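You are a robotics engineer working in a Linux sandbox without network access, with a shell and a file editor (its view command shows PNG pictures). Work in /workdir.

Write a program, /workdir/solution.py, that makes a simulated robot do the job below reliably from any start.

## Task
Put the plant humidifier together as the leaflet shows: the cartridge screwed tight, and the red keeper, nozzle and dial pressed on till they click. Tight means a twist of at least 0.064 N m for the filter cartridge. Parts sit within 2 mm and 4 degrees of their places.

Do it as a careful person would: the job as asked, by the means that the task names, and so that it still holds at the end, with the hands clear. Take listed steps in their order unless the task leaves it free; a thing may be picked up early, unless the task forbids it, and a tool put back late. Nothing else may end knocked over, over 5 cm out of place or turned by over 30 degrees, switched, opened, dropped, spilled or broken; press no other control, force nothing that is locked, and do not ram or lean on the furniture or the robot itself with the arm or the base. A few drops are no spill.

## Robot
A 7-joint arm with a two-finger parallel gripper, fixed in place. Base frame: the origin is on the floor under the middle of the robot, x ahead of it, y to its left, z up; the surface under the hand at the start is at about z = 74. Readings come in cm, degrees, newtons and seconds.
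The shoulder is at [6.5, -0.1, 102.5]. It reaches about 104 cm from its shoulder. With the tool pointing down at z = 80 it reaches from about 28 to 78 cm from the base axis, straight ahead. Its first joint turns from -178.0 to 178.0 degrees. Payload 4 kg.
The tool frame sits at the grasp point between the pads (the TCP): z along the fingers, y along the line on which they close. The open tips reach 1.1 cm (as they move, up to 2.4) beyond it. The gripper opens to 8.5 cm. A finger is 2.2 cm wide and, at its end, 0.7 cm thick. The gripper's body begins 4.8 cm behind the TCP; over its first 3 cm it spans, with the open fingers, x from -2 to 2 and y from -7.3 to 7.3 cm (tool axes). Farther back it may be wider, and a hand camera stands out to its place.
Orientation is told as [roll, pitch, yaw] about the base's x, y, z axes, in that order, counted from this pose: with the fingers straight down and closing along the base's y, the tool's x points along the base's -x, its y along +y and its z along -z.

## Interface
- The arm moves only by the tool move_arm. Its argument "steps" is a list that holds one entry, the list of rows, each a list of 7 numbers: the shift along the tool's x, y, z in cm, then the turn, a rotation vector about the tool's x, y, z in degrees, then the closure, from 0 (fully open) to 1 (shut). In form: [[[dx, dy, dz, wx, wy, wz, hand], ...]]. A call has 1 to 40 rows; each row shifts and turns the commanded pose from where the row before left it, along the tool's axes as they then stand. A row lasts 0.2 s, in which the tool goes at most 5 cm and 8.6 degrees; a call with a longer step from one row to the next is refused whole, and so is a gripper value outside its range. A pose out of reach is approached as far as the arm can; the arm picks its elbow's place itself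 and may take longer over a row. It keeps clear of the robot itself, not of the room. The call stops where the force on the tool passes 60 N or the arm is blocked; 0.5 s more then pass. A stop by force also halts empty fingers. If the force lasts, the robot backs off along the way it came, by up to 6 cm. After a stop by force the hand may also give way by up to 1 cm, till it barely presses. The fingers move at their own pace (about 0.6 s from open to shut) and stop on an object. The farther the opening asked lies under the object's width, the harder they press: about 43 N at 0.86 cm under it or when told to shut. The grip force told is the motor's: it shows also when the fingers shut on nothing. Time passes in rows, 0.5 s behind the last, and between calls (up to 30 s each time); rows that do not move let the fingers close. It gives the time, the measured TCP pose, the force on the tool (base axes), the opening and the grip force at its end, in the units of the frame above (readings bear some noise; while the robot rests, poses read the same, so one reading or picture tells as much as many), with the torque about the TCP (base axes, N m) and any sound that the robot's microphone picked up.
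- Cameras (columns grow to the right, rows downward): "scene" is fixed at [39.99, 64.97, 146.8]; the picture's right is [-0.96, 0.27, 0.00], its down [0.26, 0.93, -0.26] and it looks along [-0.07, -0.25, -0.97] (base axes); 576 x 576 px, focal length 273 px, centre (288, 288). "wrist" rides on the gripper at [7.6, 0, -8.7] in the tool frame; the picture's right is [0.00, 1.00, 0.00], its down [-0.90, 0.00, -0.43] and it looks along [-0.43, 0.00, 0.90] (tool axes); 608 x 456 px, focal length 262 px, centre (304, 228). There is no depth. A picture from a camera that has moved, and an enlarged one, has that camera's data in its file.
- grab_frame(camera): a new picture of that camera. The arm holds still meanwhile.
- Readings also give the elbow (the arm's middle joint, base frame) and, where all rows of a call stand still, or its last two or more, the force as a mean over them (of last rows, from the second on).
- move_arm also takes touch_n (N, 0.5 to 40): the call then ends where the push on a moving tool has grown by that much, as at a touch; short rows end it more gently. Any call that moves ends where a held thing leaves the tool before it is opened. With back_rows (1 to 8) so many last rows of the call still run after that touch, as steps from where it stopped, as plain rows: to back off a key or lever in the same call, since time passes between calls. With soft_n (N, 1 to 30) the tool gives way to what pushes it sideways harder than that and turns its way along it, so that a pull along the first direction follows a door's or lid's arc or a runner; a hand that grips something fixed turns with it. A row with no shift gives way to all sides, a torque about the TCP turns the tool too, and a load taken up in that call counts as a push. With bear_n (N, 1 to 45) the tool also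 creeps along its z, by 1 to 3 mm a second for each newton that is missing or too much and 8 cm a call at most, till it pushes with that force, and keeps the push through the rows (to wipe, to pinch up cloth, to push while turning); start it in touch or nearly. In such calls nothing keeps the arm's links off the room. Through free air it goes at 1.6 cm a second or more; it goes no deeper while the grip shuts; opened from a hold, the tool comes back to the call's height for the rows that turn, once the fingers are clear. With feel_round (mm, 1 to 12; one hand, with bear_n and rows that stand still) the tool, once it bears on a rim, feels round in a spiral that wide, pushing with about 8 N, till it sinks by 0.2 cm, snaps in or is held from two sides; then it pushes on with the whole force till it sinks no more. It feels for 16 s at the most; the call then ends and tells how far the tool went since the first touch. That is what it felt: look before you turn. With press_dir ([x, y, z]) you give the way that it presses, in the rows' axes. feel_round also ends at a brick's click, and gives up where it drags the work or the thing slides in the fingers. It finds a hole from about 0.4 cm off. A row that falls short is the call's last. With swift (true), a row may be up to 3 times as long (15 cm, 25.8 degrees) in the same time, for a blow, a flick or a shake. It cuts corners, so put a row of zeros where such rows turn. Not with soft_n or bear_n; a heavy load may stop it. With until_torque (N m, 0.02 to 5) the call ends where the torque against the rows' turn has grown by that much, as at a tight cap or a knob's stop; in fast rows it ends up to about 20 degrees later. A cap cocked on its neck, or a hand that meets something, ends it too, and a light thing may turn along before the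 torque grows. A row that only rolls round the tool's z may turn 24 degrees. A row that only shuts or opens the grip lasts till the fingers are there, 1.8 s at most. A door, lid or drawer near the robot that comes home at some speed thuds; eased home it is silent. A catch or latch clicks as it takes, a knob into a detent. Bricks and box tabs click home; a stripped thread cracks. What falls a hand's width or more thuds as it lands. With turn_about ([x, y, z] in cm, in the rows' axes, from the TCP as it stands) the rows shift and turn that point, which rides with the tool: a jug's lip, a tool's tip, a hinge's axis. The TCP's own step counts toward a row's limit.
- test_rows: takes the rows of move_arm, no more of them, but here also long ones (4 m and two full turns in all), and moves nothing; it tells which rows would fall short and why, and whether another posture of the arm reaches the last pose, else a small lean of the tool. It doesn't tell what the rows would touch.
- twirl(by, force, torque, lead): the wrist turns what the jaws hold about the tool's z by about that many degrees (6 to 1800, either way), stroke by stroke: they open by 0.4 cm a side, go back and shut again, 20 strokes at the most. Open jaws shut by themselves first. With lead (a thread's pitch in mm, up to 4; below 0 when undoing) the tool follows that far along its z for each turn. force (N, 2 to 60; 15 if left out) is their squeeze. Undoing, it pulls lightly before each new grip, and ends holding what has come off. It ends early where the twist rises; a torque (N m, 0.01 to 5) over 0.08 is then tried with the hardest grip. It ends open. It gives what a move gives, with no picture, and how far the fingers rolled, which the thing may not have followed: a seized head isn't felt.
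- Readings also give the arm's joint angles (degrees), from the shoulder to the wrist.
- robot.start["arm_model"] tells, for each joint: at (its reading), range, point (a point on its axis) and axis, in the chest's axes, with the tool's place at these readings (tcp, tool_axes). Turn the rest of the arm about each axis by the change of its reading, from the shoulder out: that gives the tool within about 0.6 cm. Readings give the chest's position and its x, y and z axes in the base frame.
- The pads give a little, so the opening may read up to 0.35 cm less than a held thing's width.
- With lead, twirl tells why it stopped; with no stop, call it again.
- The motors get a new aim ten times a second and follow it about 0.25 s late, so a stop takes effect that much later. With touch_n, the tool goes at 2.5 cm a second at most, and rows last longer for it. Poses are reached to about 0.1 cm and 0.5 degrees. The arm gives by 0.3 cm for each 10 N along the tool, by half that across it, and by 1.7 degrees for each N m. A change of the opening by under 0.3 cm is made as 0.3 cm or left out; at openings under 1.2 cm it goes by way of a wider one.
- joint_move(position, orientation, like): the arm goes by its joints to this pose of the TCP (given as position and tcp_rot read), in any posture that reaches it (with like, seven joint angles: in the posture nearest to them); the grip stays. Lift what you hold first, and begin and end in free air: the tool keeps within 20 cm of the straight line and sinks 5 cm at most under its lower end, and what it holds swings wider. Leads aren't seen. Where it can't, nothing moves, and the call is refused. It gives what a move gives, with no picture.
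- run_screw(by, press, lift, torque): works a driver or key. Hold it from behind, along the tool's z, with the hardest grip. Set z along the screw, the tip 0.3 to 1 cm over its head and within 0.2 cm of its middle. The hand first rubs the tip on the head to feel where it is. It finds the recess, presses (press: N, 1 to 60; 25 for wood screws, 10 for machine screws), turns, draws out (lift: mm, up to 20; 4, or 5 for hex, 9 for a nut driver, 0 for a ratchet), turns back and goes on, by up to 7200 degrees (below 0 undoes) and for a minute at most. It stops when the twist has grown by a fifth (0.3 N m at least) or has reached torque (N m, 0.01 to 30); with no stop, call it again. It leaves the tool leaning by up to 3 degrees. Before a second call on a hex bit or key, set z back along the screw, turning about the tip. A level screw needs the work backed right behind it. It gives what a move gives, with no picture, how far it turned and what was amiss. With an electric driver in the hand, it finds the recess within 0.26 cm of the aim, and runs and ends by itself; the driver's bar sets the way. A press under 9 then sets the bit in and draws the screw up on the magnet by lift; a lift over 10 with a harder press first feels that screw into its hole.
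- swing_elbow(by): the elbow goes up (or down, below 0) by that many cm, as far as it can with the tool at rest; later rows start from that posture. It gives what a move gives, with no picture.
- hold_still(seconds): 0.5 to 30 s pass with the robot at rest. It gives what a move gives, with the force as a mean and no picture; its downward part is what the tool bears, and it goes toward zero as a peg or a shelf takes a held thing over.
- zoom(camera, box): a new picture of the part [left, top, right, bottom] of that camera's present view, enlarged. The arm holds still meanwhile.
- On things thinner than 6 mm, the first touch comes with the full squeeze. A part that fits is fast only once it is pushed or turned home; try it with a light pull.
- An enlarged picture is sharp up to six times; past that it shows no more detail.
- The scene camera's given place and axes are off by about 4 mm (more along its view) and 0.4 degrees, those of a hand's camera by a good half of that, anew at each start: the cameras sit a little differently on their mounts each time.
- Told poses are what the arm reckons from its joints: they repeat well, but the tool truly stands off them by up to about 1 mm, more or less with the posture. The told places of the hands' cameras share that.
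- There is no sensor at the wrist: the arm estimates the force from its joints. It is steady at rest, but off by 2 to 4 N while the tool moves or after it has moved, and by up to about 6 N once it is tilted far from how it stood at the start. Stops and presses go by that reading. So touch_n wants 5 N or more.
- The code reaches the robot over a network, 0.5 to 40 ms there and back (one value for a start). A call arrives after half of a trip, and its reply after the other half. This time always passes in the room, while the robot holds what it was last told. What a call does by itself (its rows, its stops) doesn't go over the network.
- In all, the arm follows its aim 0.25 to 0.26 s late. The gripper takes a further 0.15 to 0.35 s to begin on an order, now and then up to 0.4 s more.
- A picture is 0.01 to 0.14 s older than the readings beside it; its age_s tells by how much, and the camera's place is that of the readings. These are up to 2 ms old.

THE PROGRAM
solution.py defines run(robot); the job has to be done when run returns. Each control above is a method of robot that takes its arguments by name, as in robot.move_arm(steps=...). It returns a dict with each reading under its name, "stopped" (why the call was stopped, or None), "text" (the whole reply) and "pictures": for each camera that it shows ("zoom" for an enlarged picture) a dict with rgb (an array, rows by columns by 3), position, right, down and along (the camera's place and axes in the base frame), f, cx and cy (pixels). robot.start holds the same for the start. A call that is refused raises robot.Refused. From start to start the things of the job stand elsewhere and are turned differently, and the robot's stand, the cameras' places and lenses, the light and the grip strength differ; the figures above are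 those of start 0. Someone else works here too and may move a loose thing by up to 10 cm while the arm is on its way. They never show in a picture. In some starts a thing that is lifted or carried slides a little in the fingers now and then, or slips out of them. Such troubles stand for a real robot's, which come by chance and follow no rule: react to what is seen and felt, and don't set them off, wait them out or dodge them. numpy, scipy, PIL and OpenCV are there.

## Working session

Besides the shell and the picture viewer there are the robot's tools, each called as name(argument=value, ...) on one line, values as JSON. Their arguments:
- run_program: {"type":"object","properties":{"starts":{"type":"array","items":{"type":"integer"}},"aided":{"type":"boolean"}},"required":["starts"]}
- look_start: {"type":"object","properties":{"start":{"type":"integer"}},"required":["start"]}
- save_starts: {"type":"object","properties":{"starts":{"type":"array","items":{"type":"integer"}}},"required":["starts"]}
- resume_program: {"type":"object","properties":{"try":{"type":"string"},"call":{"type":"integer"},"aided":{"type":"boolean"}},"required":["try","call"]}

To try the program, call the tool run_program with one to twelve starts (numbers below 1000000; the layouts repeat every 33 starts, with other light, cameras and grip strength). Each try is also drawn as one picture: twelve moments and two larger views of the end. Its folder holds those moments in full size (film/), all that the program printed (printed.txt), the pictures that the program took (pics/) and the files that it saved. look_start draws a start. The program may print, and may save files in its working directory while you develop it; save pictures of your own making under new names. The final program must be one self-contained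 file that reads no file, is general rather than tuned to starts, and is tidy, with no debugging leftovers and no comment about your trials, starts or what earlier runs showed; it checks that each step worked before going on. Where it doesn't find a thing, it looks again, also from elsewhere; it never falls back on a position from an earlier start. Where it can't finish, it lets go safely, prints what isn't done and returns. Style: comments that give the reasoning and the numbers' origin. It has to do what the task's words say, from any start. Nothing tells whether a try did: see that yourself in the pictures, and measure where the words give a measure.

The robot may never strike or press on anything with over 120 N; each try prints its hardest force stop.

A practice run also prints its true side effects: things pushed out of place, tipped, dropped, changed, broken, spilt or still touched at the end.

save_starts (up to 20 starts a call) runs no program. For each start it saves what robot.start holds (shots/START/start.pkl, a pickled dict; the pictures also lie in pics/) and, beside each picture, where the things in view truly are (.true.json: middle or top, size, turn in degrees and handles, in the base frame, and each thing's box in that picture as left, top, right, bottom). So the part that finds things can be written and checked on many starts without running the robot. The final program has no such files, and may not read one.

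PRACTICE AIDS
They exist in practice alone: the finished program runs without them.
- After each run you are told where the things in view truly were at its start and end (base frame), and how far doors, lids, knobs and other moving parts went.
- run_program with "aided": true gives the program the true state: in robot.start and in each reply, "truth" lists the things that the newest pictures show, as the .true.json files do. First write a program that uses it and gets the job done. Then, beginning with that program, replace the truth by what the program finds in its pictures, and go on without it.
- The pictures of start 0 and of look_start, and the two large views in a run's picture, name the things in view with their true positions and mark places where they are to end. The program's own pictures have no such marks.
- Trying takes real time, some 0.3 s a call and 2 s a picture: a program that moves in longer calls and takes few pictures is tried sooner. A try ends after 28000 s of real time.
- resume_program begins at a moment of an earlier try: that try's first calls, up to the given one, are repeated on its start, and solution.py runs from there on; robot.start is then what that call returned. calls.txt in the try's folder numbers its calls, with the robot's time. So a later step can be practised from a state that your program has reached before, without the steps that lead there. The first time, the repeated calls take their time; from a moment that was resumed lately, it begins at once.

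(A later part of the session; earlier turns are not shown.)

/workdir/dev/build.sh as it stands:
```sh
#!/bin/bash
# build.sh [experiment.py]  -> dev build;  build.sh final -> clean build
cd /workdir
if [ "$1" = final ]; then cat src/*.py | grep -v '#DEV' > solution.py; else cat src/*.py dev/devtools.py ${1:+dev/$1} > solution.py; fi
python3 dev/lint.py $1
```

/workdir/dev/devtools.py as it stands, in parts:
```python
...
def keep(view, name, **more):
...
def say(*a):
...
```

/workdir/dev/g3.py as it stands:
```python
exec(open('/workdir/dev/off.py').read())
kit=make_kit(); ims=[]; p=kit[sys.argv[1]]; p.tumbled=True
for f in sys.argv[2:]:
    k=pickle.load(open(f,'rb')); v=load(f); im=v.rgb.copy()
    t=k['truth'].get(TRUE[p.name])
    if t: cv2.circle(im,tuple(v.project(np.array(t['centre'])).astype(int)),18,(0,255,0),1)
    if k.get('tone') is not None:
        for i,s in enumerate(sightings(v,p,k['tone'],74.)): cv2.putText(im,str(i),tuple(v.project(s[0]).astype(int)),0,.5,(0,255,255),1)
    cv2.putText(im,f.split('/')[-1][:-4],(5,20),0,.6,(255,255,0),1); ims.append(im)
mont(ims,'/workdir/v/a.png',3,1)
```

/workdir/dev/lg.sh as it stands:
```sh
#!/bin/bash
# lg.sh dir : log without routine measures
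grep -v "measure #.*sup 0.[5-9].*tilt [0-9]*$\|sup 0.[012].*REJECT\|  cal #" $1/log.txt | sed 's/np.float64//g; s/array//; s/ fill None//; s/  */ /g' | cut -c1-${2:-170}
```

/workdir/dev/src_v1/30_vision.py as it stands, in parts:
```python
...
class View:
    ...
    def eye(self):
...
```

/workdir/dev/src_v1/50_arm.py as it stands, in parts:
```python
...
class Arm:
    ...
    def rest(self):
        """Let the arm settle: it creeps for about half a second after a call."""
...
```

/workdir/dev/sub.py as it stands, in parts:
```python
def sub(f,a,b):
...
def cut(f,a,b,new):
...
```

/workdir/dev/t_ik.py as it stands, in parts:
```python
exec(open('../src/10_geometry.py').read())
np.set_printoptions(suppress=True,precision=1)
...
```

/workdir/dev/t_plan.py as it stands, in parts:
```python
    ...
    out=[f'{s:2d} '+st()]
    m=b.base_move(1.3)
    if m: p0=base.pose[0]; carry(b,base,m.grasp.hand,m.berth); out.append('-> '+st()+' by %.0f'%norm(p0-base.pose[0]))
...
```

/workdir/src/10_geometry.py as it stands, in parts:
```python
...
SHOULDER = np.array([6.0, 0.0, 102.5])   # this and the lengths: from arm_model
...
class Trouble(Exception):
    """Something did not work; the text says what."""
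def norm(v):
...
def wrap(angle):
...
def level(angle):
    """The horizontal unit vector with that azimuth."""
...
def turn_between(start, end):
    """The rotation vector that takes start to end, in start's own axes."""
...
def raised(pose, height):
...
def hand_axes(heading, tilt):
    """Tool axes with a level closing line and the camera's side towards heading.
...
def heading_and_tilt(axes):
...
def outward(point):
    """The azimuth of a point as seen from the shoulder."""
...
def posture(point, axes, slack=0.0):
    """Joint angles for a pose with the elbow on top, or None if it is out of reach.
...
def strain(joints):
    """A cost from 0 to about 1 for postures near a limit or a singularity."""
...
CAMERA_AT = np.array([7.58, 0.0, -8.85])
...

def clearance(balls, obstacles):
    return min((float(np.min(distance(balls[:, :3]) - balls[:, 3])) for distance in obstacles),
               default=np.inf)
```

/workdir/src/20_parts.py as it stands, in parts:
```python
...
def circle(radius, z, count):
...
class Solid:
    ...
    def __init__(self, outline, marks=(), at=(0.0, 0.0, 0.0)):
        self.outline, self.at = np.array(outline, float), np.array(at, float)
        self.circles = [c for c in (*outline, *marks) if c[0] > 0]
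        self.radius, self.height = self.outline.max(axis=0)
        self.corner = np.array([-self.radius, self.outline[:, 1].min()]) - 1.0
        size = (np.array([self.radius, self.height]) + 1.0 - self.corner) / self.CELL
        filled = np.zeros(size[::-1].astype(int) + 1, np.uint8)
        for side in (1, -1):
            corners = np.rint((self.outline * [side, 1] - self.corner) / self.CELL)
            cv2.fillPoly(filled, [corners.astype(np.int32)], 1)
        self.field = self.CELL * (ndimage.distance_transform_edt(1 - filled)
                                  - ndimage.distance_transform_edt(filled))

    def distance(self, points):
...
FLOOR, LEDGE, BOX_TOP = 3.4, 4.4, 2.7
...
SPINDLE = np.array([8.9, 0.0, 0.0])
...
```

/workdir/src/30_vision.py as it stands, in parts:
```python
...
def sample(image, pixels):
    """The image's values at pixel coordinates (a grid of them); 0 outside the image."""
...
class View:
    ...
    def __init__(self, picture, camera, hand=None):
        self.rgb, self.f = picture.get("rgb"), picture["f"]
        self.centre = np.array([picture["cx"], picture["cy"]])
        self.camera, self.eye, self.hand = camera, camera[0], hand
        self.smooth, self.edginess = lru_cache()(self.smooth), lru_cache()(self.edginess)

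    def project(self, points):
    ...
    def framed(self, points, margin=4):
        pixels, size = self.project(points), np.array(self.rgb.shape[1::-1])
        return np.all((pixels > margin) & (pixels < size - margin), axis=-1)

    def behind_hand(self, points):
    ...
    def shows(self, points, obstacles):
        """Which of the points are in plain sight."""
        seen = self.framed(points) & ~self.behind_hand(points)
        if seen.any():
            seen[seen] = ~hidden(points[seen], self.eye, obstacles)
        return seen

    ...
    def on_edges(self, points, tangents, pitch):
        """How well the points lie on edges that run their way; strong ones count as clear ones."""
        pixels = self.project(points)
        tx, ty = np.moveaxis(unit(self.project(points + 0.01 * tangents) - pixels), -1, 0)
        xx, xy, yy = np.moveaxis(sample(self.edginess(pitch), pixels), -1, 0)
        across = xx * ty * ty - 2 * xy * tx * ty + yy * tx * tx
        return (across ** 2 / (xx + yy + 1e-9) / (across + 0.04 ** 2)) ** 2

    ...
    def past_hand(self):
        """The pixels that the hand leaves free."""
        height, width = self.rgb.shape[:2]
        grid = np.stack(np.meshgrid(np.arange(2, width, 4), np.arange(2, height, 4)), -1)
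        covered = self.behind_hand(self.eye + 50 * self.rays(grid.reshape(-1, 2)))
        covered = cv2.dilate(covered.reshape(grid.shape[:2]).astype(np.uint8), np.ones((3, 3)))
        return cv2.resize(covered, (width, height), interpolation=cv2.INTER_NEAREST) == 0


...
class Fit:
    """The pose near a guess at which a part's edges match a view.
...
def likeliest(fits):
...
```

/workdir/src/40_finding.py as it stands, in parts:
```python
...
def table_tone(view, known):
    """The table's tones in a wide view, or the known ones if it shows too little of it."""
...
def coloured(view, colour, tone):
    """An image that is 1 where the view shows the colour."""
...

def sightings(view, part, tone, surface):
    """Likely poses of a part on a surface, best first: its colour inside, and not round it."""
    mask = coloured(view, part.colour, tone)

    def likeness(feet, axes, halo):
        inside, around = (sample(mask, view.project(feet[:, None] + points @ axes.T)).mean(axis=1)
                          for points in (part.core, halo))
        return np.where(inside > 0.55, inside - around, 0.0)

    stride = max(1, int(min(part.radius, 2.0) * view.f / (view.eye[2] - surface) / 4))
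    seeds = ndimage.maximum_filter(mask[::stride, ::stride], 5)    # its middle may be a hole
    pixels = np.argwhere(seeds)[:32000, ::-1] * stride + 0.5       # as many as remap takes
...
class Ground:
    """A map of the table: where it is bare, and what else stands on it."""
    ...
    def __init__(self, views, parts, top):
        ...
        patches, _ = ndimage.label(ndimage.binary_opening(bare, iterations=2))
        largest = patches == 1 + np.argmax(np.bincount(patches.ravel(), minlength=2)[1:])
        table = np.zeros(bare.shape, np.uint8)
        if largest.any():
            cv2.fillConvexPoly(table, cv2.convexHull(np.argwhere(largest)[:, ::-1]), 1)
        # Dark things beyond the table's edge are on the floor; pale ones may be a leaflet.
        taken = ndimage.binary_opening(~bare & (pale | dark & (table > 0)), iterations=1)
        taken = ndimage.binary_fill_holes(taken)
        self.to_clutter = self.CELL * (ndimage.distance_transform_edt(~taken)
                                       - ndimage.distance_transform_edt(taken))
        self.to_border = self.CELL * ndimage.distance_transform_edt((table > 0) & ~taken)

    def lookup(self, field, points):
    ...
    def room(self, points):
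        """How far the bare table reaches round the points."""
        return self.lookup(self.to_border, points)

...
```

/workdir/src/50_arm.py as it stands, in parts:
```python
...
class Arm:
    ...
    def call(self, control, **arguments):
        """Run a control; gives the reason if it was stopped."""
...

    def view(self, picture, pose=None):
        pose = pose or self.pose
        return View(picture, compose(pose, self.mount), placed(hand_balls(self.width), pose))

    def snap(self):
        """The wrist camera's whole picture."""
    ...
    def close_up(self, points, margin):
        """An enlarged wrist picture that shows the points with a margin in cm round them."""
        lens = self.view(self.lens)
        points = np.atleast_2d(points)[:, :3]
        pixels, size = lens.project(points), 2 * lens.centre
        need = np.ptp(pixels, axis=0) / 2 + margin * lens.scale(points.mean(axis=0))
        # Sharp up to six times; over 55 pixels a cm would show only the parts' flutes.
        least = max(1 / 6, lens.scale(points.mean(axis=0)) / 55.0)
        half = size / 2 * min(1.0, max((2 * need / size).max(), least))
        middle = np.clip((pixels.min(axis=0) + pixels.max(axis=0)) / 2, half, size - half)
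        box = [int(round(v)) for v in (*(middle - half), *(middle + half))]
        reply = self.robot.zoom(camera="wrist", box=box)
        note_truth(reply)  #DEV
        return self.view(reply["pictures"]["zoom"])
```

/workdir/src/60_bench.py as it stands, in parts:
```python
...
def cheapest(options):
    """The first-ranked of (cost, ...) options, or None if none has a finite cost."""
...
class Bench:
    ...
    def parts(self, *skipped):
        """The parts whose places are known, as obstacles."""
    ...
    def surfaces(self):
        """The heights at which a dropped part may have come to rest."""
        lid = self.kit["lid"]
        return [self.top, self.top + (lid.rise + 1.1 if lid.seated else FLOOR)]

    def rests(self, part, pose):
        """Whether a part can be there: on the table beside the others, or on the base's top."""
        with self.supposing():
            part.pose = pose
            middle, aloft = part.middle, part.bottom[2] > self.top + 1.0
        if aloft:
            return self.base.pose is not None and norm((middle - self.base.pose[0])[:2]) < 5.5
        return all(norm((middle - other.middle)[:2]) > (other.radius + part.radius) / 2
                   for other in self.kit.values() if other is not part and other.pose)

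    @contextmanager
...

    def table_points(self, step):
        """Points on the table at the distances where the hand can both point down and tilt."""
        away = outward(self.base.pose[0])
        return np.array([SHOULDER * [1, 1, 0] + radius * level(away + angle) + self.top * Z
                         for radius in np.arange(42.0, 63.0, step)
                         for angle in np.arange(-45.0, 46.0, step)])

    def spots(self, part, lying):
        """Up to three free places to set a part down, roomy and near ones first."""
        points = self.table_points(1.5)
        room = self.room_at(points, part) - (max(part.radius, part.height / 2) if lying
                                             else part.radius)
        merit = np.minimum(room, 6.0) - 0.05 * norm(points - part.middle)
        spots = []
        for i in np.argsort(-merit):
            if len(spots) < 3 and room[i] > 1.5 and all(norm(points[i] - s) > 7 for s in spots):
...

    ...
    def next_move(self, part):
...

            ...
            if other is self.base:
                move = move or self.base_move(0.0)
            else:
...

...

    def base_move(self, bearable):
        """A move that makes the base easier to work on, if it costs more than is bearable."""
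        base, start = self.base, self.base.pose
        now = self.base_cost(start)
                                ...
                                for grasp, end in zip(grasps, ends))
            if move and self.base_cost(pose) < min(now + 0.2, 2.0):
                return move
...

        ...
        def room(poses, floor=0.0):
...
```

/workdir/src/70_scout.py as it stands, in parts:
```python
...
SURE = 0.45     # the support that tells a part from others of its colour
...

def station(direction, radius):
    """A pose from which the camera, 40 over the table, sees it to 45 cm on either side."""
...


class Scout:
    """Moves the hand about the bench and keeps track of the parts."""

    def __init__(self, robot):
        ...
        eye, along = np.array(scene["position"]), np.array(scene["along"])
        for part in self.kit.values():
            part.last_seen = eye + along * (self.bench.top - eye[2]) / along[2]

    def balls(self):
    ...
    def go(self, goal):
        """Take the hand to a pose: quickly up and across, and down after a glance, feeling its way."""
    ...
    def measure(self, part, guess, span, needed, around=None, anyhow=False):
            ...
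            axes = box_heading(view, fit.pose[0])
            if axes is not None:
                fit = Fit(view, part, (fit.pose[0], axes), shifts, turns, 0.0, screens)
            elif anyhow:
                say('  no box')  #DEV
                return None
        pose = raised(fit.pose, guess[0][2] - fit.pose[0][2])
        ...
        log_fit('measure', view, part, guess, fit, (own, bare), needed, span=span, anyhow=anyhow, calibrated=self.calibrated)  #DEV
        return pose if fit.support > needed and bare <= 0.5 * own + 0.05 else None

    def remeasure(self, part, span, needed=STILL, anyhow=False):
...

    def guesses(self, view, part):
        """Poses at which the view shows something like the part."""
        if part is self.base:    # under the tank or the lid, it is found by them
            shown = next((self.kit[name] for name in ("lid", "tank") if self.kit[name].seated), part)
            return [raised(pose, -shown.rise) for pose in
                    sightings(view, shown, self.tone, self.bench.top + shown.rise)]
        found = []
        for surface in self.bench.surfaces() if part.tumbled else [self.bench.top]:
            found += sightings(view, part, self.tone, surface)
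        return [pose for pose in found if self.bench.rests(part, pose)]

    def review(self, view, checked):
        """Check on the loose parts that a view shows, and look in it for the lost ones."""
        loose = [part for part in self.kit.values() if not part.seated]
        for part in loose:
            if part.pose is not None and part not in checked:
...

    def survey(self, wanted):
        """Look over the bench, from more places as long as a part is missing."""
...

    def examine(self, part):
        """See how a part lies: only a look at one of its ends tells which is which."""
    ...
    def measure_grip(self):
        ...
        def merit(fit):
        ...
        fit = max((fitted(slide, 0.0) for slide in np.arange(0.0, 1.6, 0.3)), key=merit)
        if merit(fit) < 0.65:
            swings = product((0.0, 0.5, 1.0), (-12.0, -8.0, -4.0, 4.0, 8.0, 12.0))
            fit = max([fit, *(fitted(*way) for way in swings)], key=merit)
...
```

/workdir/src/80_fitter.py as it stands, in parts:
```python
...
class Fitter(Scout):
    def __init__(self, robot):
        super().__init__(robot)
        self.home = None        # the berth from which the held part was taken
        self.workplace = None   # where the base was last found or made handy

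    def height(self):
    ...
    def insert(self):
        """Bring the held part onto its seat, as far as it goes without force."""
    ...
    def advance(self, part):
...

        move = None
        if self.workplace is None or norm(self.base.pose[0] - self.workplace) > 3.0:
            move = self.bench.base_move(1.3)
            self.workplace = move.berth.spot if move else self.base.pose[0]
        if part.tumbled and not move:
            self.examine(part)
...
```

```bash
cd /workdir && cat > /tmp/ed.py <<'E'
import sys; sys.path.insert(0,'/workdir/dev')
from sub import *
# views without a picture know their size too
sub('30_vision.py','''        self.centre = np.array([picture["cx"], picture["cy"]])
''','''        self.centre = np.array([picture["cx"], picture["cy"]])
        self.size = 2 * self.centre if self.rgb is None else np.array(self.rgb.shape[1::-1])
''')
sub('30_vision.py','''        pixels, size = self.project(points), np.array(self.rgb.shape[1::-1])
        return np.all((pixels > margin) & (pixels < size - margin), axis=-1)
''','''        pixels = self.project(points)
        return np.all((pixels > margin) & (pixels < self.size - margin), axis=-1)
''')
sub('30_vision.py','''        """Which of the points are in plain sight."""
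        seen = self.framed(points) & ~self.behind_hand(points)
''','''        """Which of the points are in plain sight, and near enough to be made out."""
        seen = self.framed(points) & ~self.behind_hand(points) & (norm(points - self.eye) < 70.0)
''')
sub('30_vision.py','''        height, width = self.rgb.shape[:2]
''','''        width, height = self.size
''')
sub('50_arm.py','''pixels, size = lens.project(points), 2 * lens.centre''','''pixels, size = lens.project(points), lens.size''')
sub('50_arm.py','''    def view(self, picture, pose=None):''','''    def straighten(self):
        """Joints 1 and 3 also wind against each other, which only a move by the joints undoes."""
        joints = posture(*self.pose, 1.0)
        if joints is not None and abs(self.reply["joint angles"][2]) > 20.0:
            with suppress(Trouble):
                self.call("joint_move", position=self.reply["position"],
                          orientation=self.reply["tcp_rot"], like=joints.tolist())
                self.call("hold_still", seconds=0.7)
                say('  straightened', self.reply['joint angles'])  #DEV

    def view(self, picture, pose=None):''')
# sightings: table round it
sub('40_finding.py','''def sightings(view, part, tone, surface):
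    """Likely poses of a part on a surface, best first: its colour inside, and not round it."""
    mask = coloured(view, part.colour, tone)
''','''def sightings(view, part, tone, surface, amid):
    """Likely poses of a part on a surface, best first.

    They have its colour inside and not round them, and there some of the colour amid.
    """
    mask, backdrop = coloured(view, part.colour, tone), coloured(view, amid, tone)
''')
sub('40_finding.py','''        inside, around = (sample(mask, view.project(feet[:, None] + points @ axes.T)).mean(axis=1)
                          for points in (part.core, halo))
        return np.where(inside > 0.55, inside - around, 0.0)
''','''        inside, around, behind = (
            sample(image, view.project(feet[:, None] + points @ axes.T)).mean(axis=1)
            for image, points in ((mask, part.core), (mask, halo), (backdrop, halo)))
        return np.where((inside > 0.55) & (behind > 0.15), inside - around, 0.0)
''')
sub('40_finding.py','''        self.to_clutter = self.CELL * (ndimage.distance_transform_edt(~taken)
                                       - ndimage.distance_transform_edt(taken))
        self.to_border = self.CELL * ndimage.distance_transform_edt((table > 0) & ~taken)
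''','''        self.to_clutter = self.CELL * distance_to(taken)
        self.to_border = self.CELL * distance_to(taken | (table == 0))
''')
sub('40_finding.py','''"""How far the bare table reaches round the points."""''','''"""How far the bare table reaches round the points; below 0 off it."""''')
sub('20_parts.py','''        self.field = self.CELL * (ndimage.distance_transform_edt(1 - filled)
                                  - ndimage.distance_transform_edt(filled))
''','''        self.field = self.CELL * distance_to(filled > 0)
''')
sub('10_geometry.py','''def clearance(balls, obstacles):''','''def distance_to(region):
    """The same for the cells of a grid, counted in cells."""
    return ndimage.distance_transform_edt(~region) - ndimage.distance_transform_edt(region)


def clearance(balls, obstacles):''')
# bench
sub('60_bench.py','''        """The heights at which a dropped part may have come to rest."""
        lid = self.kit["lid"]
        return [self.top, self.top + (lid.rise + 1.1 if lid.seated else FLOOR)]
''','''        """Heights and colours of what a dropped part may lie on: the table, and the bowl or lid."""
        lid = self.kit["lid"]
        return [(self.top, "table"), (self.top + (lid.rise + 1.1 if lid.seated else FLOOR), "white")]

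    def on_table(self, points):
        """Which points are over the table and within the arm's reach; the map may lack 6 cm."""
        near = norm((points - SHOULDER)[..., :2]) < 92.0
        return near & (self.ground.room(points) > -6.0) if self.ground else near
''')
sub('60_bench.py','''        return all(norm((middle - other.middle)[:2]) > (other.radius + part.radius) / 2
                   for other in self.kit.values() if other is not part and other.pose)
''','''        return self.on_table(middle) and all(
            norm((middle - other.middle)[:2]) > (other.radius + part.radius) / 2
            for other in self.kit.values() if other is not part and other.pose)
''')
cut('60_bench.py','    def table_points(self, step):','    def spots(','''    def fan(self, centre, radii, angles):
        """Points on the table at these distances from the shoulder and angles from a centre."""
        return np.array([SHOULDER * [1, 1, 0] + radius * level(outward(centre) + angle)
                         for radius, angle in product(radii, angles)]) + self.top * Z

    def handy_points(self):
        """Points on the table at the distances where the hand can both point down and tilt."""
        return self.fan(self.base.pose[0], np.arange(42.0, 63.0, 1.5), np.arange(-45.0, 46.0, 1.5))

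''')
s=open('/workdir/src/60_bench.py').read(); s=s.replace('self.table_points(1.5)','self.handy_points()'); open('/workdir/src/60_bench.py','w').write(s)
sub('60_bench.py','move = move or self.base_move(0.0)','move = move or self.base_move(bearable=0.0, gain=-0.2)')
sub('60_bench.py','''    def base_move(self, bearable):
        """A move that makes the base easier to work on, if it costs more than is bearable."""
''','''    def base_move(self, bearable=1.3, gain=0.2):
        """A move that lowers the base's cost by the gain, if that is more than is bearable."""
''')
sub('60_bench.py','min(now + 0.2, 2.0)','min(now - gain, 2.0)')
# scout
cut('70_scout.py','def station(direction, radius):','class Scout:','''def station(direction, radius, heading=0.0):
    """A pose from which the camera, 40 over the table, sees it to 45 cm on either side."""
    direction = np.clip(direction, -90.0, 90.0)    # farther round, the arm's stand is in its way
    axes = hand_axes(direction + heading, 30.0)
    return SHOULDER * [1, 1, 0] + radius * level(direction) + 114.0 * Z - axes @ CAMERA_AT, axes


def bell(points, centre, width):
    """Weights that add up to 1 and fall off with the level distance from a centre."""
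    weights = np.exp(-(norm((points - centre)[:, :2]) / width) ** 2) + 1e-9
    return weights / weights.sum()


''')
sub('70_scout.py','''        for part in self.kit.values():
            part.last_seen = eye + along * (self.bench.top - eye[2]) / along[2]
''','''        self.aim = eye + along * (self.bench.top - eye[2]) / along[2]
''')
sub('70_scout.py','''            if axes is not None:
                fit = Fit(view, part, (fit.pose[0], axes), shifts, turns, 0.0, screens)
''','''            if axes is not None:
                turned = Fit(view, part, (fit.pose[0], axes), shifts, turns, 0.0, screens)
                say('  box', turn_between(fit.pose[1], turned.pose[1])[2], fit.evidence, turned.evidence) if abs(turn_between(fit.pose[1], turned.pose[1])[2]) > 1 else 0  #DEV
                fit = turned if anyhow else likeliest([turned, fit])
''')
sub('70_scout.py','''        return pose if fit.support > needed and bare <= 0.5 * own + 0.05 else None
''','''        covered = part.seated or part is self.base    # little of these may be left to see
        right_colour = bare <= 0.5 * own + 0.05 and (covered or own > 0.3)
        return pose if fit.support > needed and right_colour else None
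''')
cut('70_scout.py','    def guesses(self, view, part):','    def review(','''    def guesses(self, view, part):
        """Poses at which the view shows something like the part, nearest to its last place first."""
        bench = self.bench
        if part is self.base:    # under the tank or the lid, it is found by them
            shown = next((self.kit[name] for name in ("lid", "tank") if self.kit[name].seated), part)
            found = [raised(pose, -shown.rise) for pose in
                     sightings(view, shown, self.tone, bench.top + shown.rise, "table")]
        else:
            found = [pose for surface in bench.surfaces()[:1 + part.tumbled]
                     for pose in sightings(view, part, self.tone, *surface)]
        if part.last_seen is not None:
            found.sort(key=lambda pose: norm(pose[0] - part.last_seen))
        return [pose for pose in found if bench.rests(part, pose)]

''')
cut('70_scout.py','    def survey(self, wanted):','    def examine(','''    def interests(self, wanted):
        """The points that a survey should see, and how much each of them matters."""
        centre = np.mean([p.middle for p in self.kit.values() if p.pose] or [self.aim], axis=0)
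        spots = self.bench.fan(centre, np.arange(30.0, 90.0, 6.0), np.arange(-48.0, 49.0, 6.0))
        spots = spots[self.bench.on_table(spots)]
        anywhere = bell(spots, centre, 30.0)
        groups = [] if self.bench.ground else [(spots + Z, anywhere)]
        for part in self.kit.values():
            if part.pose is None:
                nearby = 0.0 if part.last_seen is None else 2 * bell(spots, part.last_seen, 12.0)
                groups.append((spots + part.height * Z, anywhere + nearby))
            elif part is wanted or not part.seated:
                marks = part.halo[::7]
                if part is self.base:    # only the control box tells its heading
                    marks = np.vstack([marks, SPINDLE + circle(2.0, BOX_TOP + 0.1, 12)])
                worth = 1.0 if part in (wanted, self.base) else 0.15
                groups.append((part.pose[0] + marks @ part.pose[1].T,
                               np.full(len(marks), worth / len(marks))))
        return map(np.concatenate, zip(*groups))

    def outlook(self, wanted, views):
        """The station that shows most of what matters, past the fingers and the tall parts."""
        (points, worth), obstacles = self.interests(wanted), self.bench.parts()
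        for view, _ in views:
            worth[view.shows(points, obstacles)] *= 0.2
        focus = outward(np.average(points, axis=0, weights=worth))
        options = []
        for aside, radius, heading in product((0, 15, -15, 30, -30), (42, 52, 62), range(-90, 91, 45)):
            pose = station(focus + aside, radius, heading)
            joints = posture(*pose)
            if joints is not None:
                shown = self.arm.view(self.arm.lens, pose).shows(points, obstacles)
                options.append((0.2 * strain(joints) + abs(aside) / 500
                                - worth @ shown / worth.sum(), pose))
        return cheapest(options)[1]

    def survey(self, wanted):
        """Look over the bench, from more places as long as a part is missing."""
        views, checked = [], set()
        while len(views) < 12:
            self.go(self.outlook(wanted, views))
            self.arm.straighten()
            view = self.arm.snap()
            self.tone = table_tone(view, self.tone)
            keep(view, 'survey', tone=self.tone)  #DEV
            say('  station', outward(view.eye), norm((view.eye - SHOULDER)[:2]), wrap(heading_and_tilt(self.arm.pose[1])[0] - outward(view.eye)), 'missing', [p.name for p in self.kit.values() if not p.pose])  #DEV
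            views.append((view, self.tone))
            if self.tone is not None:
                self.review(view, checked)
            missing = [part for part in self.kit.values() if part.pose is None]
            up_to_date = self.base in checked and (wanted in checked or wanted.seated)
            if not missing and (len(views) >= 3 or self.bench.ground and up_to_date):
                break
            for part in missing if len(views) >= 5 else []:
                part.tumbled = True
        for part in (self.base, wanted):
            if part.pose is None:
                raise Trouble(f"the {part.name} is nowhere to be seen")
        if not self.bench.ground:
            self.bench.ground = Ground([entry for entry in views if entry[1] is not None],
                                       [p for p in self.kit.values() if p.pose], self.bench.top)

''')
sub('70_scout.py','''        if merit(fit) < 0.65:
''','''        # A swing shows plainly on a large part; on a small one, trying many would make one up.
        if merit(fit) < (0.65 if max(part.height, part.radius) > 5.0 else SURE):
''')
sub('80_fitter.py','''        self.home = None        # the berth from which the held part was taken
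        self.workplace = None   # where the base was last found or made handy
''','''        self.home = None    # the berth from which the held part was taken
''')
sub('80_fitter.py','''        move = None
        if self.workplace is None or norm(self.base.pose[0] - self.workplace) > 3.0:
            move = self.bench.base_move(1.3)
            self.workplace = move.berth.spot if move else self.base.pose[0]
''','''        move = self.bench.base_move()
''')
E
python3 /tmp/ed.py && dev/build.sh && sed -i 's/sightings(v,p,k\[.tone.\],74.)/sightings(v,p,k["tone"],74.,"table")/' dev/g3.py && sed -i 's/b.base_move(1.3)/b.base_move()/' dev/t_plan.py && cat dev/t_det.py | head -40
```

```text
NO ATTR view __dict__ 1960
exec(open('/workdir/dev/off.py').read())
maps=[]
for d in sorted(glob.glob('runs/014_start*'))+glob.glob('runs/006_start*'):
    if not os.path.exists(d+'/truth.pkl'): continue
    kit=make_kit(); T=pickle.load(open(d+'/truth.pkl','rb'))
    for n,p in kit.items(): p.pose=true_pose(p,T[TRUE[n]])
    fs=sorted(glob.glob(d+'/k*survey.pkl')); tone=None; views=[]; out={n:'' for n in kit}; t0=time.time(); yaw=[]
    for i in (2,1,3,0,4):
        v=load(fs[i]); tone=table_tone(v,tone); views.append((v,tone))
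        if i==2: first=tone
        for n,p in kit.items():
            S=sightings(v,p,tone,74); e=[norm((s[0]+s[1][:,2]*p.height/2-p.middle)[:2]) for s in S]
            vis=v.shows(placed(p.balls,p.pose)[:,:3],[q.obstacle() for q in kit.values() if q is not p]).mean()
            k=[j for j,x in enumerate(e) if x<.8]
            out[n]+=(str(k[0]) if k else '-' if vis<.9 else 'X(%.1f)'%min(e+[99]))+('/%d '%len(S) if len(S)>1 else ' ')
            if n=='base' and k: yaw.append(wrap(azimuth(box_heading(v,S[k[0]][0],tone)[:,0])-azimuth(p.pose[1][:,0])))
    print(d[5:],first,'%.1fs'%(time.time()-t0),np.array(yaw).round(),' | '.join(n[:3]+' '+o for n,o in out.items()))
    g=Ground(views[:3],kit.values(),74)
    im=np.dstack([(g.to_clutter<0)*255,np.clip(g.to_border*25,0,255),g.to_border*0]).astype(np.uint8)
    for p in kit.values(): cv2.circle(im,tuple(((p.middle[:2]+120)*2).astype(int)),int(p.radius*2),(0,0,255),1)
    maps.append(im[210:470,200:480][::-1])
mont(maps,'v/a.png',5,1.2)
```

```bash
cd /workdir && sed -i 's/S=sightings(v,p,tone,74)/S=sightings(v,p,tone,74,"table")/; /box_heading/d; s/np.clip(g.to_border\*25,0,255),g.to_border\*0/np.clip(g.to_border*25,0,255),g.to_border*0/' dev/t_det.py && python3 dev/t_det.py 2>&1 | cut -c1-250; python3 dev/t_plan.py 1 9 2>&1 | tail -5
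```

```text
014_start1 [ 0.04 -0.08  4.83] 2.7s [] bas 0 0/2 X(1.0) 2/5 -  | flo - 0 - - -  | kee - 0 - 0 -  | car 0 0/2 - - -  | tan 0 0 - X(0.9) -  | pip 0 0/2 0/2 - -  | lid 0 0 0/2 -/4 0  | noz 0/7 0/11 X(0.8) 6/10 -  | dia 0 - - - - 
014_start11 [ 0.1  -0.13  4.89] 2.6s [] bas 0/2 X(1.3)/4 0 - -  | flo 0 - 0 - -  | kee 0 0/3 0 - 0/3  | car 0 0/2 - - -  | tan 0 X(0.9) - X(0.9) -  | pip X(1.2)/3 - 0 - -/2  | lid 0/2 -/7 0/2 -/2 0/3  | noz 0/10 0/12 0/4 -/12 -  | dia 0 - - - - 
014_start2 [ 0.11 -0.17  4.9 ] 2.5s [] bas 0 0/4 0 X(1.1)/5 -  | flo 0 - - - -  | kee 0 - 0 - X(99.0)  | car - 0/2 - - -  | tan 0 0 - X(1.0) -  | pip 0 0 0 - -  | lid 0 -/5 - -/5 -  | noz 0/6 0/12 -/3 0/10 -  | dia - 0 - 0 - 
014_start5 [ 0.09 -0.13  4.99] 2.3s [] bas 0 X(0.8) 0 0/4 -  | flo 0 - 0 - 0  | kee - 0 - - -  | car 0/2 0 - - -  | tan 0 0 - X(1.1) -  | pip 0 X(1.2)/2 0/2 - -  | lid 0/2 0/2 0 -/6 -  | noz 0/2 -/11 - -/11 -  | dia 0/2 0 - 0 - 
014_start6 [ 0.1  -0.14  5.05] 2.4s [] bas 0 0/3 0/2 0/3 -  | flo 0 0 - - -  | kee 0 - - - -  | car 0/5 0/2 - 0 -  | tan 0 0 - 0 -  | pip 0 0/2 X(1.1) - -  | lid 0/3 0/3 0/3 -/4 -  | noz 0/2 -/10 - -/11 -  | dia 0 0 - - - 
014_start7 [ 0.06 -0.1   4.99] 2.5s [] bas X(0.9) -/4 0 -/2 -  | flo 0 0 - - -  | kee 0 0/3 0/2 - 0/3  | car 0/2 0/2 0/2 - -  | tan 0 0 - X(1.2) -  | pip 0/2 - 0 - -  | lid 0 0/7 0/2 -/3 0  | noz 0/11 0/12 -/5 -/10 2/3  | dia 0 - 0 - - 
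014_start8 [ 0.08 -0.12  4.66] 2.3s [] bas 0 X(1.1)/5 0 0/3 -  | flo 0/2 0 - - -  | kee 0 - 0 - -  | car - - - 0/2 -  | tan 0 0 - X(1.0) -  | pip X(1.1) - 0 - -  | lid 0 0/5 0/2 -/5 0  | noz -/3 0/11 -/3 -/12 -  | dia 0 0/2 - -/3 - 
014_start9 [ 0.03 -0.12  5.  ] 2.4s [] bas 0/2 2/5 X(1.2) -/2 -  | flo - 0 - - -  | kee 0/3 0 - 0 -  | car 0 0/2 0 - -  | tan 0 0 - 0 -  | pip 0/2 - 0/2 - -  | lid 0/2 0/5 0/3 -/5 0  | noz 0/9 -/11 0/4 -/9 -  | dia - - 0 - - 
006_start1 [ 0.04 -0.08  4.92] 2.5s [] bas 0 0 0 - 0/3  | flo - - 0 - 0  | kee - - 0 - 0  | car 0/2 - 0/2 - 0  | tan 0 - 0 - X(1.3)  | pip 0/2 0/2 0/2 - -  | lid 0/2 0/4 0/5 X(0.8) -/4  | noz 0/3 0 0/10 - 5/9  | dia 0 - - - 0 
006_start4 [ 0.06 -0.1   5.03] 2.4s [] bas X(1.0)/5 0/2 -/2 0 -  | flo 0 0 - - -  | kee 0 0 - 0 -  | car 0 0/2 0/2 0/3 -  | tan X(1.2) 0 X(1.1) 0 -  | pip - 0 - - -  | lid -/6 0 - 0/2 -  | noz 1/12 0/12 -/11 0 -/8  | dia 0/3 0/2 - 0/3 - 
 1 r=59 box=6 c=inf | -> r=57 box=150 c=1.02 by 3 | floa 5 | keep 5 | cart -10q-1 -50q0 0 | tank 0 | pipe 25 | lid 0 | nozz -5 | dial -25 6s
 9 r=57 box=2 c=inf | -> r=54 box=135 c=1.00 by 3 | floa 0 | keep 0 | cart -40q0 0 | tank 5 | pipe 20 | lid 0 | nozz -5 | dial -20 6s
```

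run_program(starts=[1,4,5,6], aided=true)

```text
start 1: the program ran to its end; ended at 1149 s after 707 calls; force stops 0; side effects: none; picture: runs/023_start1/film.png
truly, at the start (base frame, cm): humidifier base middle [54.2, 38.2, 77.0], turned 134.0 degrees; float ring middle [37.1, 37.4, 74.7], turned 131.0 degrees; humidifier tank middle [41.9, 45.9, 79.0], turned 146.0 degrees; mist pipe middle [75.5, 35.0, 81.5], turned 138.0 degrees; tank lid middle [59.0, 18.2, 75.4], turned -127.0 degrees; float keeper middle [43.3, 58.5, 74.7], turned 51.0 degrees; filter cartridge middle [35.2, 27.2, 75.3], turned -109.0 degrees; mist nozzle middle [62.4, 32.3, 75.3], turned 160.0 degrees; mist dial middle [51.4, 23.4, 74.9], turned 137.0 degrees; heat sink middle [13.5, 58.5, 75.5], turned 135.0 degrees; thumb knob middle [26.0, 62.4, 75.3], turned 135.0 degrees; heat sink middle [19.0, 64.0, 75.5], turned 135.0 degrees; light module middle [5.2, 57.8, 74.9], turned 135.0 degrees; thumb knob middle [31.3, 67.7, 75.3], turned 135.0 degrees; lamp shade middle [24.3, 69.6, 76.2], turned 135.0 degrees
truly, at the end (base frame, cm): humidifier base middle [49.3, 33.6, 77.0], turned -86.0 degrees; humidifier tank middle [51.7, 33.8, 83.4], turned 124.0 degrees; mist pipe middle [51.7, 33.8, 84.9], turned 120.0 degrees; tank lid middle [51.7, 33.9, 89.1], turned -108.0 degrees; mist nozzle middle [51.7, 33.8, 92.8], turned 162.0 degrees; mist dial middle [43.0, 33.1, 77.8], turned -12.0 degrees; heat sink middle [13.5, 58.5, 75.5], turned 135.0 degrees; thumb knob middle [26.0, 62.4, 75.3], turned 135.0 degrees; heat sink middle [19.0, 64.0, 75.5], turned 135.0 degrees; light module middle [5.2, 57.8, 74.9], turned 135.0 degrees
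At the float ring: the tank has been moved.
At the dial: the base is no longer where it was.
The humidifier is put together.

start 4: the program ran to its end; ended at 1012 s after 664 calls; force stops 0; side effects: none; picture: runs/023_start4/film.png
truly, at the start (base frame, cm): humidifier base middle [59.1, 40.4, 77.0], turned -55.0 degrees; float ring middle [47.4, 32.1, 74.7], turned 11.0 degrees; humidifier tank middle [44.0, 51.6, 79.0], turned 37.0 degrees; mist pipe middle [78.8, 39.3, 81.5], turned 164.0 degrees; tank lid middle [70.1, 22.1, 75.4], turned 27.0 degrees; float keeper middle [48.8, 25.0, 74.7], turned 151.0 degrees; filter cartridge middle [39.1, 40.7, 75.3], turned -57.0 degrees; mist nozzle middle [55.7, 17.6, 75.3], turned -159.0 degrees; mist dial middle [73.0, 48.9, 74.9], turned 161.0 degrees; heat sink middle [24.1, 62.0, 75.5], turned 135.0 degrees; light module middle [15.8, 61.4, 74.9], turned 135.0 degrees; heat sink middle [29.6, 67.5, 75.5], turned 135.0 degrees; thumb knob middle [36.6, 66.0, 75.3], turned 135.0 degrees; lamp shade middle [34.9, 73.1, 76.2], turned 135.0 degrees
truly, at the end (base frame, cm): humidifier base middle [59.3, 40.7, 77.0], turned -61.0 degrees; humidifier tank middle [61.4, 41.9, 83.4], turned 18.0 degrees; tank lid middle [61.4, 41.9, 89.1], turned 47.0 degrees; mist nozzle middle [61.4, 41.9, 92.8], turned 160.0 degrees; mist dial middle [73.0, 48.9, 74.9], turned 161.0 degrees
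At the float ring: the float ring slipped out of the fingers.
At the cartridge: the cartridge slipped out of the fingers.
At the tank: the tank slipped out of the fingers.
At the dial: the hand cannot get at the dial.
At the dial: the hand cannot get at the dial.
At the dial: the hand cannot get at the dial.
At the dial: the hand cannot get at the dial.
At the dial: the hand cannot get at the dial.
At the dial: the hand cannot get at the dial.
At the dial: the hand cannot get at the dial.
At the dial: the hand cannot get at the dial.
At the dial: the hand cannot get at the dial.
At the dial: the hand cannot get at the dial.
At the dial: the hand cannot get at the dial.
At the dial: the hand cannot get at the dial.
Not done: dial.

start 5: the program ran to its end; ended at 901 s after 544 calls; force stops 0; side effects: none; picture: runs/023_start5/film.png
truly, at the start (base frame, cm): humidifier base middle [52.4, 40.1, 77.0], turned -38.0 degrees; float ring middle [55.9, 15.6, 74.7], turned -54.0 degrees; humidifier tank middle [39.9, 58.1, 79.0], turned 28.0 degrees; mist pipe middle [69.9, 38.6, 81.5], turned 165.0 degrees; tank lid middle [62.1, 29.2, 75.4], turned 133.0 degrees; float keeper middle [37.5, 34.5, 74.7], turned -150.0 degrees; filter cartridge middle [42.9, 28.6, 75.3], turned -168.0 degrees; mist nozzle middle [53.7, 23.9, 75.3], turned -70.0 degrees; mist dial middle [28.9, 52.3, 74.9], turned 93.0 degrees; white name label middle [78.5, 11.3, 78.7], turned -45.0 degrees
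truly, at the end (base frame, cm): humidifier base middle [52.4, 40.5, 77.0], turned -41.0 degrees; humidifier tank middle [53.9, 42.3, 83.4], turned 9.0 degrees; mist pipe middle [53.9, 42.3, 84.9], turned 176.0 degrees; tank lid middle [53.9, 42.4, 89.1], turned 145.0 degrees; mist nozzle middle [53.9, 42.3, 92.8], turned -46.0 degrees; mist dial middle [48.2, 35.7, 77.8], turned 66.0 degrees
At the nozzle: the nozzle has been moved.
The humidifier is put together.

start 6: the program ran to its end; ended at 911 s after 572 calls; force stops 0; side effects: none; picture: runs/023_start6/film.png
truly, at the start (base frame, cm): humidifier base middle [42.8, 45.4, 77.0], turned -35.0 degrees; float ring middle [29.3, 47.6, 74.7], turned -72.0 degrees; humidifier tank middle [33.3, 60.5, 79.0], turned -60.0 degrees; mist pipe middle [62.0, 39.5, 81.5], turned 134.0 degrees; tank lid middle [52.5, 34.4, 75.4], turned 135.0 degrees; float keeper middle [43.3, 30.1, 74.7], turned 36.0 degrees; filter cartridge middle [16.7, 59.1, 75.3], turned 68.0 degrees; mist nozzle middle [47.9, 24.5, 75.3], turned 6.0 degrees; mist dial middle [33.6, 29.6, 74.9], turned 27.0 degrees
truly, at the end (base frame, cm): humidifier base middle [42.9, 45.7, 77.0], turned -38.0 degrees; humidifier tank middle [44.3, 47.6, 83.4], turned -75.0 degrees; mist pipe middle [44.3, 47.6, 84.9], turned 150.0 degrees; tank lid middle [44.3, 47.6, 89.1], turned 150.0 degrees; mist nozzle middle [44.3, 47.6, 92.8], turned 26.0 degrees; mist dial middle [38.9, 40.7, 77.8], turned 178.0 degrees; white name label middle [67.9, 14.8, 78.7], turned -45.0 degrees; purple name label middle [72.1, 19.1, 78.7], turned -45.0 degrees
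The humidifier is put together.
```

```bash
cd /workdir && dev/lg.sh runs/023_start4 200 | grep -v "  down\|  press\|  above\|   [<>]" | head -150
```

```text
 5 across 14 [ 75. 9. 18. 109. -7. 32. 7.] off [16. -0. 18. 1. -7. 0. 7.]
 6 station 59.82 52.00 0.03 missing ['base', 'float ring', 'keeper', 'cartridge', 'tank', 'pipe', 'lid', 'nozzle', 'dial']
 7 box -143.58 512.72 744.12
 16 measure #11 nozzle sup 0.40 fill 0.97/0.00 moved [ 0.04 0.66 -0.01] turn 0.0 ERR [-30.58 56.79 0.04] ang 0 tilt 0 REJECT
 17 measure #12 nozzle sup 0.38 fill 0.92/0.07 moved [ 0.88 0.65 -0.01] turn 0.0 ERR [-14.05 63.04 0.04] ang 0 tilt 0 REJECT
 20 measure #15 nozzle sup 0.38 fill 0.93/0.07 moved [ 0.75 0.09 -0.03] turn 0.0 ERR [-14.04 63.08 0.02] ang 0 tilt 0 REJECT
 25 across 12 [ 17. 18. 22. 97. -40. 59. 86.] off [16. 0. 22. 1. -7. 4. 6.]
 29 straightened [2.7, 17.8, 2.7, 96.7, -33.4, 56.0, 79.7]
 30 station 18.28 52.00 45.02 missing ['pipe', 'lid']
 34 across 8 [ 44. 21. 14. 92. -10. 37. 8.] off [ 10. -0. 14. 1. -10. 0. 8.]
 37 station 33.70 62.04 -0.30 missing []
 39 across 3 [ 44. 32. 12. 72. -10. 52. 7.] off [ 7. 0. 12. 0. -10. 1. 7.]
 44 across 2 [43. 37. 12. 66. -9. 63. 6.] off [ 6. -0. 12. 1. -9. 0. 6.]
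 45 glance pipe
 54 across 22 [ 50. 60. 28. 45. -15. 76. -70.] off [ 9. 1. 28. 0. -25. 1. 11.]
 57 mount [-0.17 0. -0.03 -0.06 0.07 0.21 0.02 -0.05 -0.01] resid 0.05
 59 across 6 [ 63. 31. 22. 78. 16. 56. -62.] off [ 13. 1. 22. 0. -14. -3. 10.]
 63 straightened [51.1, 30.3, 1.5, 77.4, 29.3, 59.4, -71.3]
 64 station 36.18 62.02 -45.38 missing []
 72 move float ring 0.72 tilt 5.00 None
 76 across 11 [ 24. 29. -22. 75. 10. 73. 8.] off [-13. 2. -22. -1. 12. 1. -9.]
 91 took float ring 2.16 33.00 miss [ 0.03 0.03 -0.08]
 91 peek 2 0 0
 92 < 116.70 [49.3, 33.7, 84.08] [-0.2, 4.5, -121.6] F [-0.3, 0.3, 0.0] M [-0.4, -0.14, 0.04] w 1.20 0.10 ['stopped in row 11: the held thing left the tool; the commanded pose is now the measured one'
 93 TROUBLE the float ring slipped out of the fingers
 95 across 6 [ 37. -4. -13. 122. -3. 32. 4.] off [-14. 0. -13. -1. -3. 0. 4.]
 96 TRUTH moved float ring [47.4, 32.1, 74.7] [44.1, 27.2, 74.7] last seen at call 83
 96 station 51.73 42.06 0.07 missing ['float ring']
 106 across 9 [ 34. 22. -13. 84. 12. 81. 47.] off [ -9. 1. -13. -1. 4. 1. -4.]
 110 move float ring 0.74 tilt -30.00 None
 122 took float ring 2.20 35.30 miss [-0.07 -0.04 0.03]
 122 peek 2 0 0
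 127 grip #54 float ring sup 0.83 moved [ 0.04 -0.03 0.05] turn 0.8 ERR [0.03 0.03 0.01] ang 1 tilt 1
 130 across 1 [ 32. 62. 14. 47. -42. 77. -78.] off [ 5. 0. 14. 0. -12. 3. 4.]
 133 grip #56 float ring sup 0.82 moved [ 0.01 -0.03 0.02] turn 0.1 ERR [ 0.02 0.06 -0.04] ang 0 tilt 0
 145 above [-0.06 0.01 0.4 ]
 147 down [0.03 0.02 0.87] [-1.6 2.2 -0.6] False
 151 DONE float ring 201.70
 155 station 19.17 51.92 44.83 missing []
 162 move keeper 0.39 tilt 5.00 None
 177 took keeper 1.36 33.70 miss [-0.05 -0.05 0.04]
 177 peek 2 0 0
 180 grip #69 keeper sup 0.74 moved [-0.03 -0. -0.01] turn 0.2 ERR [-0.03 -0.03 -0.11] ang 1 tilt 0
 186 grip #71 keeper sup 0.79 moved [-0.01 0.01 -0.01] turn 0.0 ERR [-0.01 -0.04 -0.03] ang 0 tilt 0
 198 above [0.09 0.03 0.44]
 200 down [ 0.06 -0. 0.61] [ 0.4 -0.1 0.5] True
 202 press 10.00 8.18 0.08 [0.6 1.1 5.1] False
 204 press 10.00 8.17 0.07 [0.8 1.3 9.2] False
 205 < 272.80 [59.09, 44.3, 82.06] [0.0, 5.3, -140.2] F [-1.3, 0.1, 13.0] M [-0.33, 0.06, 0.11] w 1.36 33.40 ['heard: snap']
 206 press 14.50 8.09 -0.01 [ 0.4 -0.1 13.9] True
 212 DONE keeper 282.80
 215 across 8 [ -0. 32. -19. 77. -18. 56. 64.] off [-11. 2. -19. -1. 12. -3. -8.]
 216 station 24.80 62.00 45.00 missing []
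 223 across 12 [ 50. 33. -15. 67. 14. 89. 31.] off [ -8. 1. -15. -0. 8. 1. -6.]
 227 move cartridge 0.67 tilt -10.00 [41.29 38.87 73.97]
 231 across 23 [ 56. 42. 17. 91. -28. 50. -81.] off [ 11. 1. 17. 0. -14. 4. 12.]
 239 took cartridge 2.56 35.20 miss [-0.02 0.01 0.02]
 240 < 332.10 [39.16, 40.01, 79.77] [-3.0, -3.8, 176.7] F [0.0, 0.2, -0.4] M [-0.14, 0.01, -0.02] w 1.55 0.00 ['stopped in row 14: the held thing left the tool; the commanded pose is now the measured 
 241 TROUBLE the cartridge slipped out of the fingers
 244 TRUTH moved filter cartridge [39.1, 40.7, 75.3] [47.5, 40.1, 75.3] last seen at call 235
 244 station 41.13 41.75 -0.08 missing ['cartridge']
 255 move cartridge 1.36 tilt -25.00 [43.28 36.97 73.97]
 269 took cartridge 2.56 35.20 miss [-0.01 0.03 0.07]
 271 across 24 [ -4. 78. -44. 68. -15. 74. 122.] off [-19. 9. -44. -1. 37. -15. -22.]
 276 grip #93 cartridge sup 0.80 moved [ 0.01 -0.05 0.03] turn 0.4 ERR [-0. 0. 0.03] ang 1 tilt 0
 280 set down cartridge [-0.03 -0.01 0.03] drop 0.00 load 0.60
 287 across 21 [ 65. 10. 33. 110. -13. 32. 12.] off [ 27. 0. 33. 1. -13. 0. 12.]
 291 straightened [39.0, 9.1, 1.5, 109.1, -0.7, 31.7, 0.6]
 292 station 37.98 51.96 -0.28 missing []
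 299 across 6 [ -4. 32. -20. 77. -17. 56. 63.] off [-12. 2. -20. -0. 12. -3. -8.]
 300 station 22.11 61.92 45.09 missing []
 302 move cartridge 0.59 tilt 0.00 None
 319 took cartridge 2.56 32.80 miss [ 0.03 0. -0.05]
 319 peek 2 0 0
 324 grip #106 cartridge sup 0.79 moved [-0.04 0. 0.01] turn 0.3 ERR [-0.08 0.05 0. ] ang 0 tilt 0
 330 grip #108 cartridge sup 0.76 moved [0. 0. 0.01] turn 0.1 ERR [0.03 0.04 0.02] ang 0 tilt 1
 338 above [-0.04 0.01 0.42]
 340 down [-0.02 -0.05 0.43] [-0.9 -0.5 0.5] True
 341 > twirl {'by': 360, 'force': 20, 'torque': 0.078, 'lead': 1.5}
 341 < 515.10 [62.95, 39.34, 82.15] [0.5, -0.1, -145.9] F [-0.15, 0.77, -0.43] M [-0.08, 0.07, -0.06] w 3.84 0.10 ['fingers rolled: 360.0', 'strokes: 4']
 342 > twirl {'by': 360, 'force': 20, 'torque': 0.078, 'lead': 1.5}
 342 < 547.90 [62.98, 39.29, 82.14] [1.2, -0.2, -146.0] F [-1.07, 0.66, -0.29] M [-0.21, -0.18, -0.08] w 3.84 0.10 ['fingers rolled: 360.0', 'strokes: 4']
 343 > twirl {'by': 360, 'force': 20, 'torque': 0.078, 'lead': 1.5}
 343 < 588.40 [62.96, 39.12, 82.22] [1.2, -0.3, -137.2] F [-0.48, 0.4, 0.42] M [-0.17, 0.01, -0.21] w 3.84 0.10 ['fingers rolled: 341.0', 'strokes: 5', 'stopped: the twist at the wrist rose to the tor
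 344 > twirl {'by': 30, 'force': 30, 'torque': 0.11, 'lead': 1.5}
 344 < 600.40 [62.91, 39.11, 82.24] [1.1, -0.4, -147.8] F [-1.12, 0.31, 0.41] M [-0.21, -0.18, 0.04] w 3.84 0.00 ['fingers rolled: 2.0', 'strokes: 2', 'stopped: the twist at the wrist rose to the torq
 348 DONE cartridge 605.30
 352 station 25.78 61.97 0.22 missing []
 353 box -6.27 547.15 644.72
 357 move tank 0.10 tilt 10.00 None
 374 took tank 3.49 36.30 miss [ 0.04 -0.02 -0.05]
 374 peek 8 0 0
 375 < 641.00 [43.91, 51.49, 90.19] [0.0, 10.2, -126.0] F [0.9, -0.3, -1.2] M [-0.07, 0.33, -0.01] w 2.52 0.10 ['stopped in row 7: the held thing left the tool; the commanded pose is now the measured 
 376 TROUBLE the tank slipped out of the fingers
 379 TRUTH moved humidifier tank [44.0, 51.6, 79.0] [46.7, 49.2, 79.0] last seen at call 366
 379 station 42.47 51.99 -0.17 missing ['tank']
 386 across 12 [ 52. 48. -21. 40. 19. 98. 46.] off [ -7. 2. -21. -1. 15. 2. -7.]
 392 move tank 0.10 tilt 10.00 None
 408 took tank 3.51 36.70 miss [-0.02 -0. -0.06]
 408 peek 8 0 0
 413 grip #129 tank sup 0.84 moved [-0.03 0.03 0.02] turn 0.1 ERR [-0.01 -0.02 -0.03] ang 0 tilt 0
 419 grip #131 tank sup 0.84 moved [-0. -0.01 -0.01] turn 0.1 ERR [ 0.06 0.01 -0.01] ang 0 tilt 0
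 427 above [ 0.02 -0.04 0.4 ]
 429 down [0.03 0.01 0.04] [-1. 0.1 3.3] False
 435 DONE tank 720.80
 438 across 8 [ 27. 22. 15. 92. -10. 38. 8.] off [ 11. 0. 15. 0. -10. 1. 8.]
 439 station 16.51 61.97 -0.41 missing []
 444 move pipe 0.61 tilt 30.00 None
 461 took pipe 2.76 36.40 miss [ 0.02 -0.01 -0.04]
 461 peek 4 0 0
 463 across 12 [ 63. 34. 28. 69. 2. 56. -36.] off [ 15. 2. 28. 0. -21. -2. 13.]
 468 grip #142 pipe sup 0.90 moved [-0. -0.02 0.08] turn 0.3 ERR [-0.01 0. 0.04] ang 1 tilt 1
 471 across 3 [ 52. 36. 14. 62. 10. 58. -38.] off [ 7. -0. 14. 1. -11. -2. 7.]
 474 grip #144 pipe sup 0.86 moved [ 0.01 -0.03 0.01] turn 0.3 ERR [-0.01 -0.06 0.01] ang 1 tilt 0
 486 above [0.05 0.03 0.36]
 489 down [-0. -0.07 0.11] [-0.7 -1.2 4.5] False
 495 DONE pipe 806.50
 499 station 13.44 52.07 0.16 missing []
 502 move lid 0.31 tilt 15.00 None
 517 took lid 4.16 33.70 miss [ 0.03 0. -0.03]
 517 peek 2 -180 2
 520 grip #153 lid sup 0.80 moved [-0.04 0. -0.09] turn 0.2 ERR [-0.03 0.04 -0. ] ang 0 tilt 1
 526 grip #155 lid sup 0.79 moved [-0. -0. -0.01] turn 0.1 ERR [-0.02 -0.01 0.01] ang 0 tilt 0
 530 above [-0.01 0.02 0.41]
 532 down [0.08 0.09 0.05] [-1.3 -0.9 5.6] False
 538 DONE lid 871.50
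 542 station 15.27 61.98 0.53 missing []
 545 move nozzle 0.59 tilt 10.00 None
 549 across 10 [ 6. 28. -14. 75. -3. 73. 62.] off [ -9. 1. -14. -0. 7. -0. -6.]
 562 took nozzle 3.36 33.00 miss [ 0.01 -0.06 -0.04]
 562 peek 4 0 0
 565 grip #164 nozzle sup 0.79 moved [0.01 0.04 0.05] turn 1.0 ERR [-0.01 -0.01 0.08] ang 1 tilt 0
 571 grip #166 nozzle sup 0.76 moved [0.01 0. 0.01] turn 0.0 ERR [-0.04 -0.02 0.03] ang 0 tilt 1
 583 above [ 0.07 -0.02 0.4 ]
 585 down [0.03 0.02 0.83] [ 1.1 -0.4 2.6] True
 587 press 10.00 20.96 0.71 [0.1 0.1 8.4] False
 589 press 12.40 20.89 0.64 [ 0.1 1.2 11.2] False
 591 press 16.90 20.76 0.51 [-0.6 0.9 14.5] False
 593 press 21.40 20.66 0.41 [ 0.3 0.3 20.6] False
 594 < 948.90 [61.13, 41.67, 94.12] [-0.1, 12.5, -142.6] F [1.6, 1.0, 20.8] M [-0.21, 0.25, -0.05] w 3.36 32.50 ['heard: snap']
 595 press 25.90 20.15 -0.10 [ 1.4 1. 20.7] True
 601 DONE nozzle 961.00
 605 station 21.99 62.15 0.16 missing []
 607 TROUBLE the hand cannot get at the dial
 610 station 21.75 61.85 -0.10 missing []
 612 TROUBLE the hand cannot get at the dial
 615 station 21.95 61.94 0.15 missing []
 617 TROUBLE the hand cannot get at the dial
 620 station 21.85 61.97 -0.25 missing []
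 622 TROUBLE the hand cannot get at the dial
```

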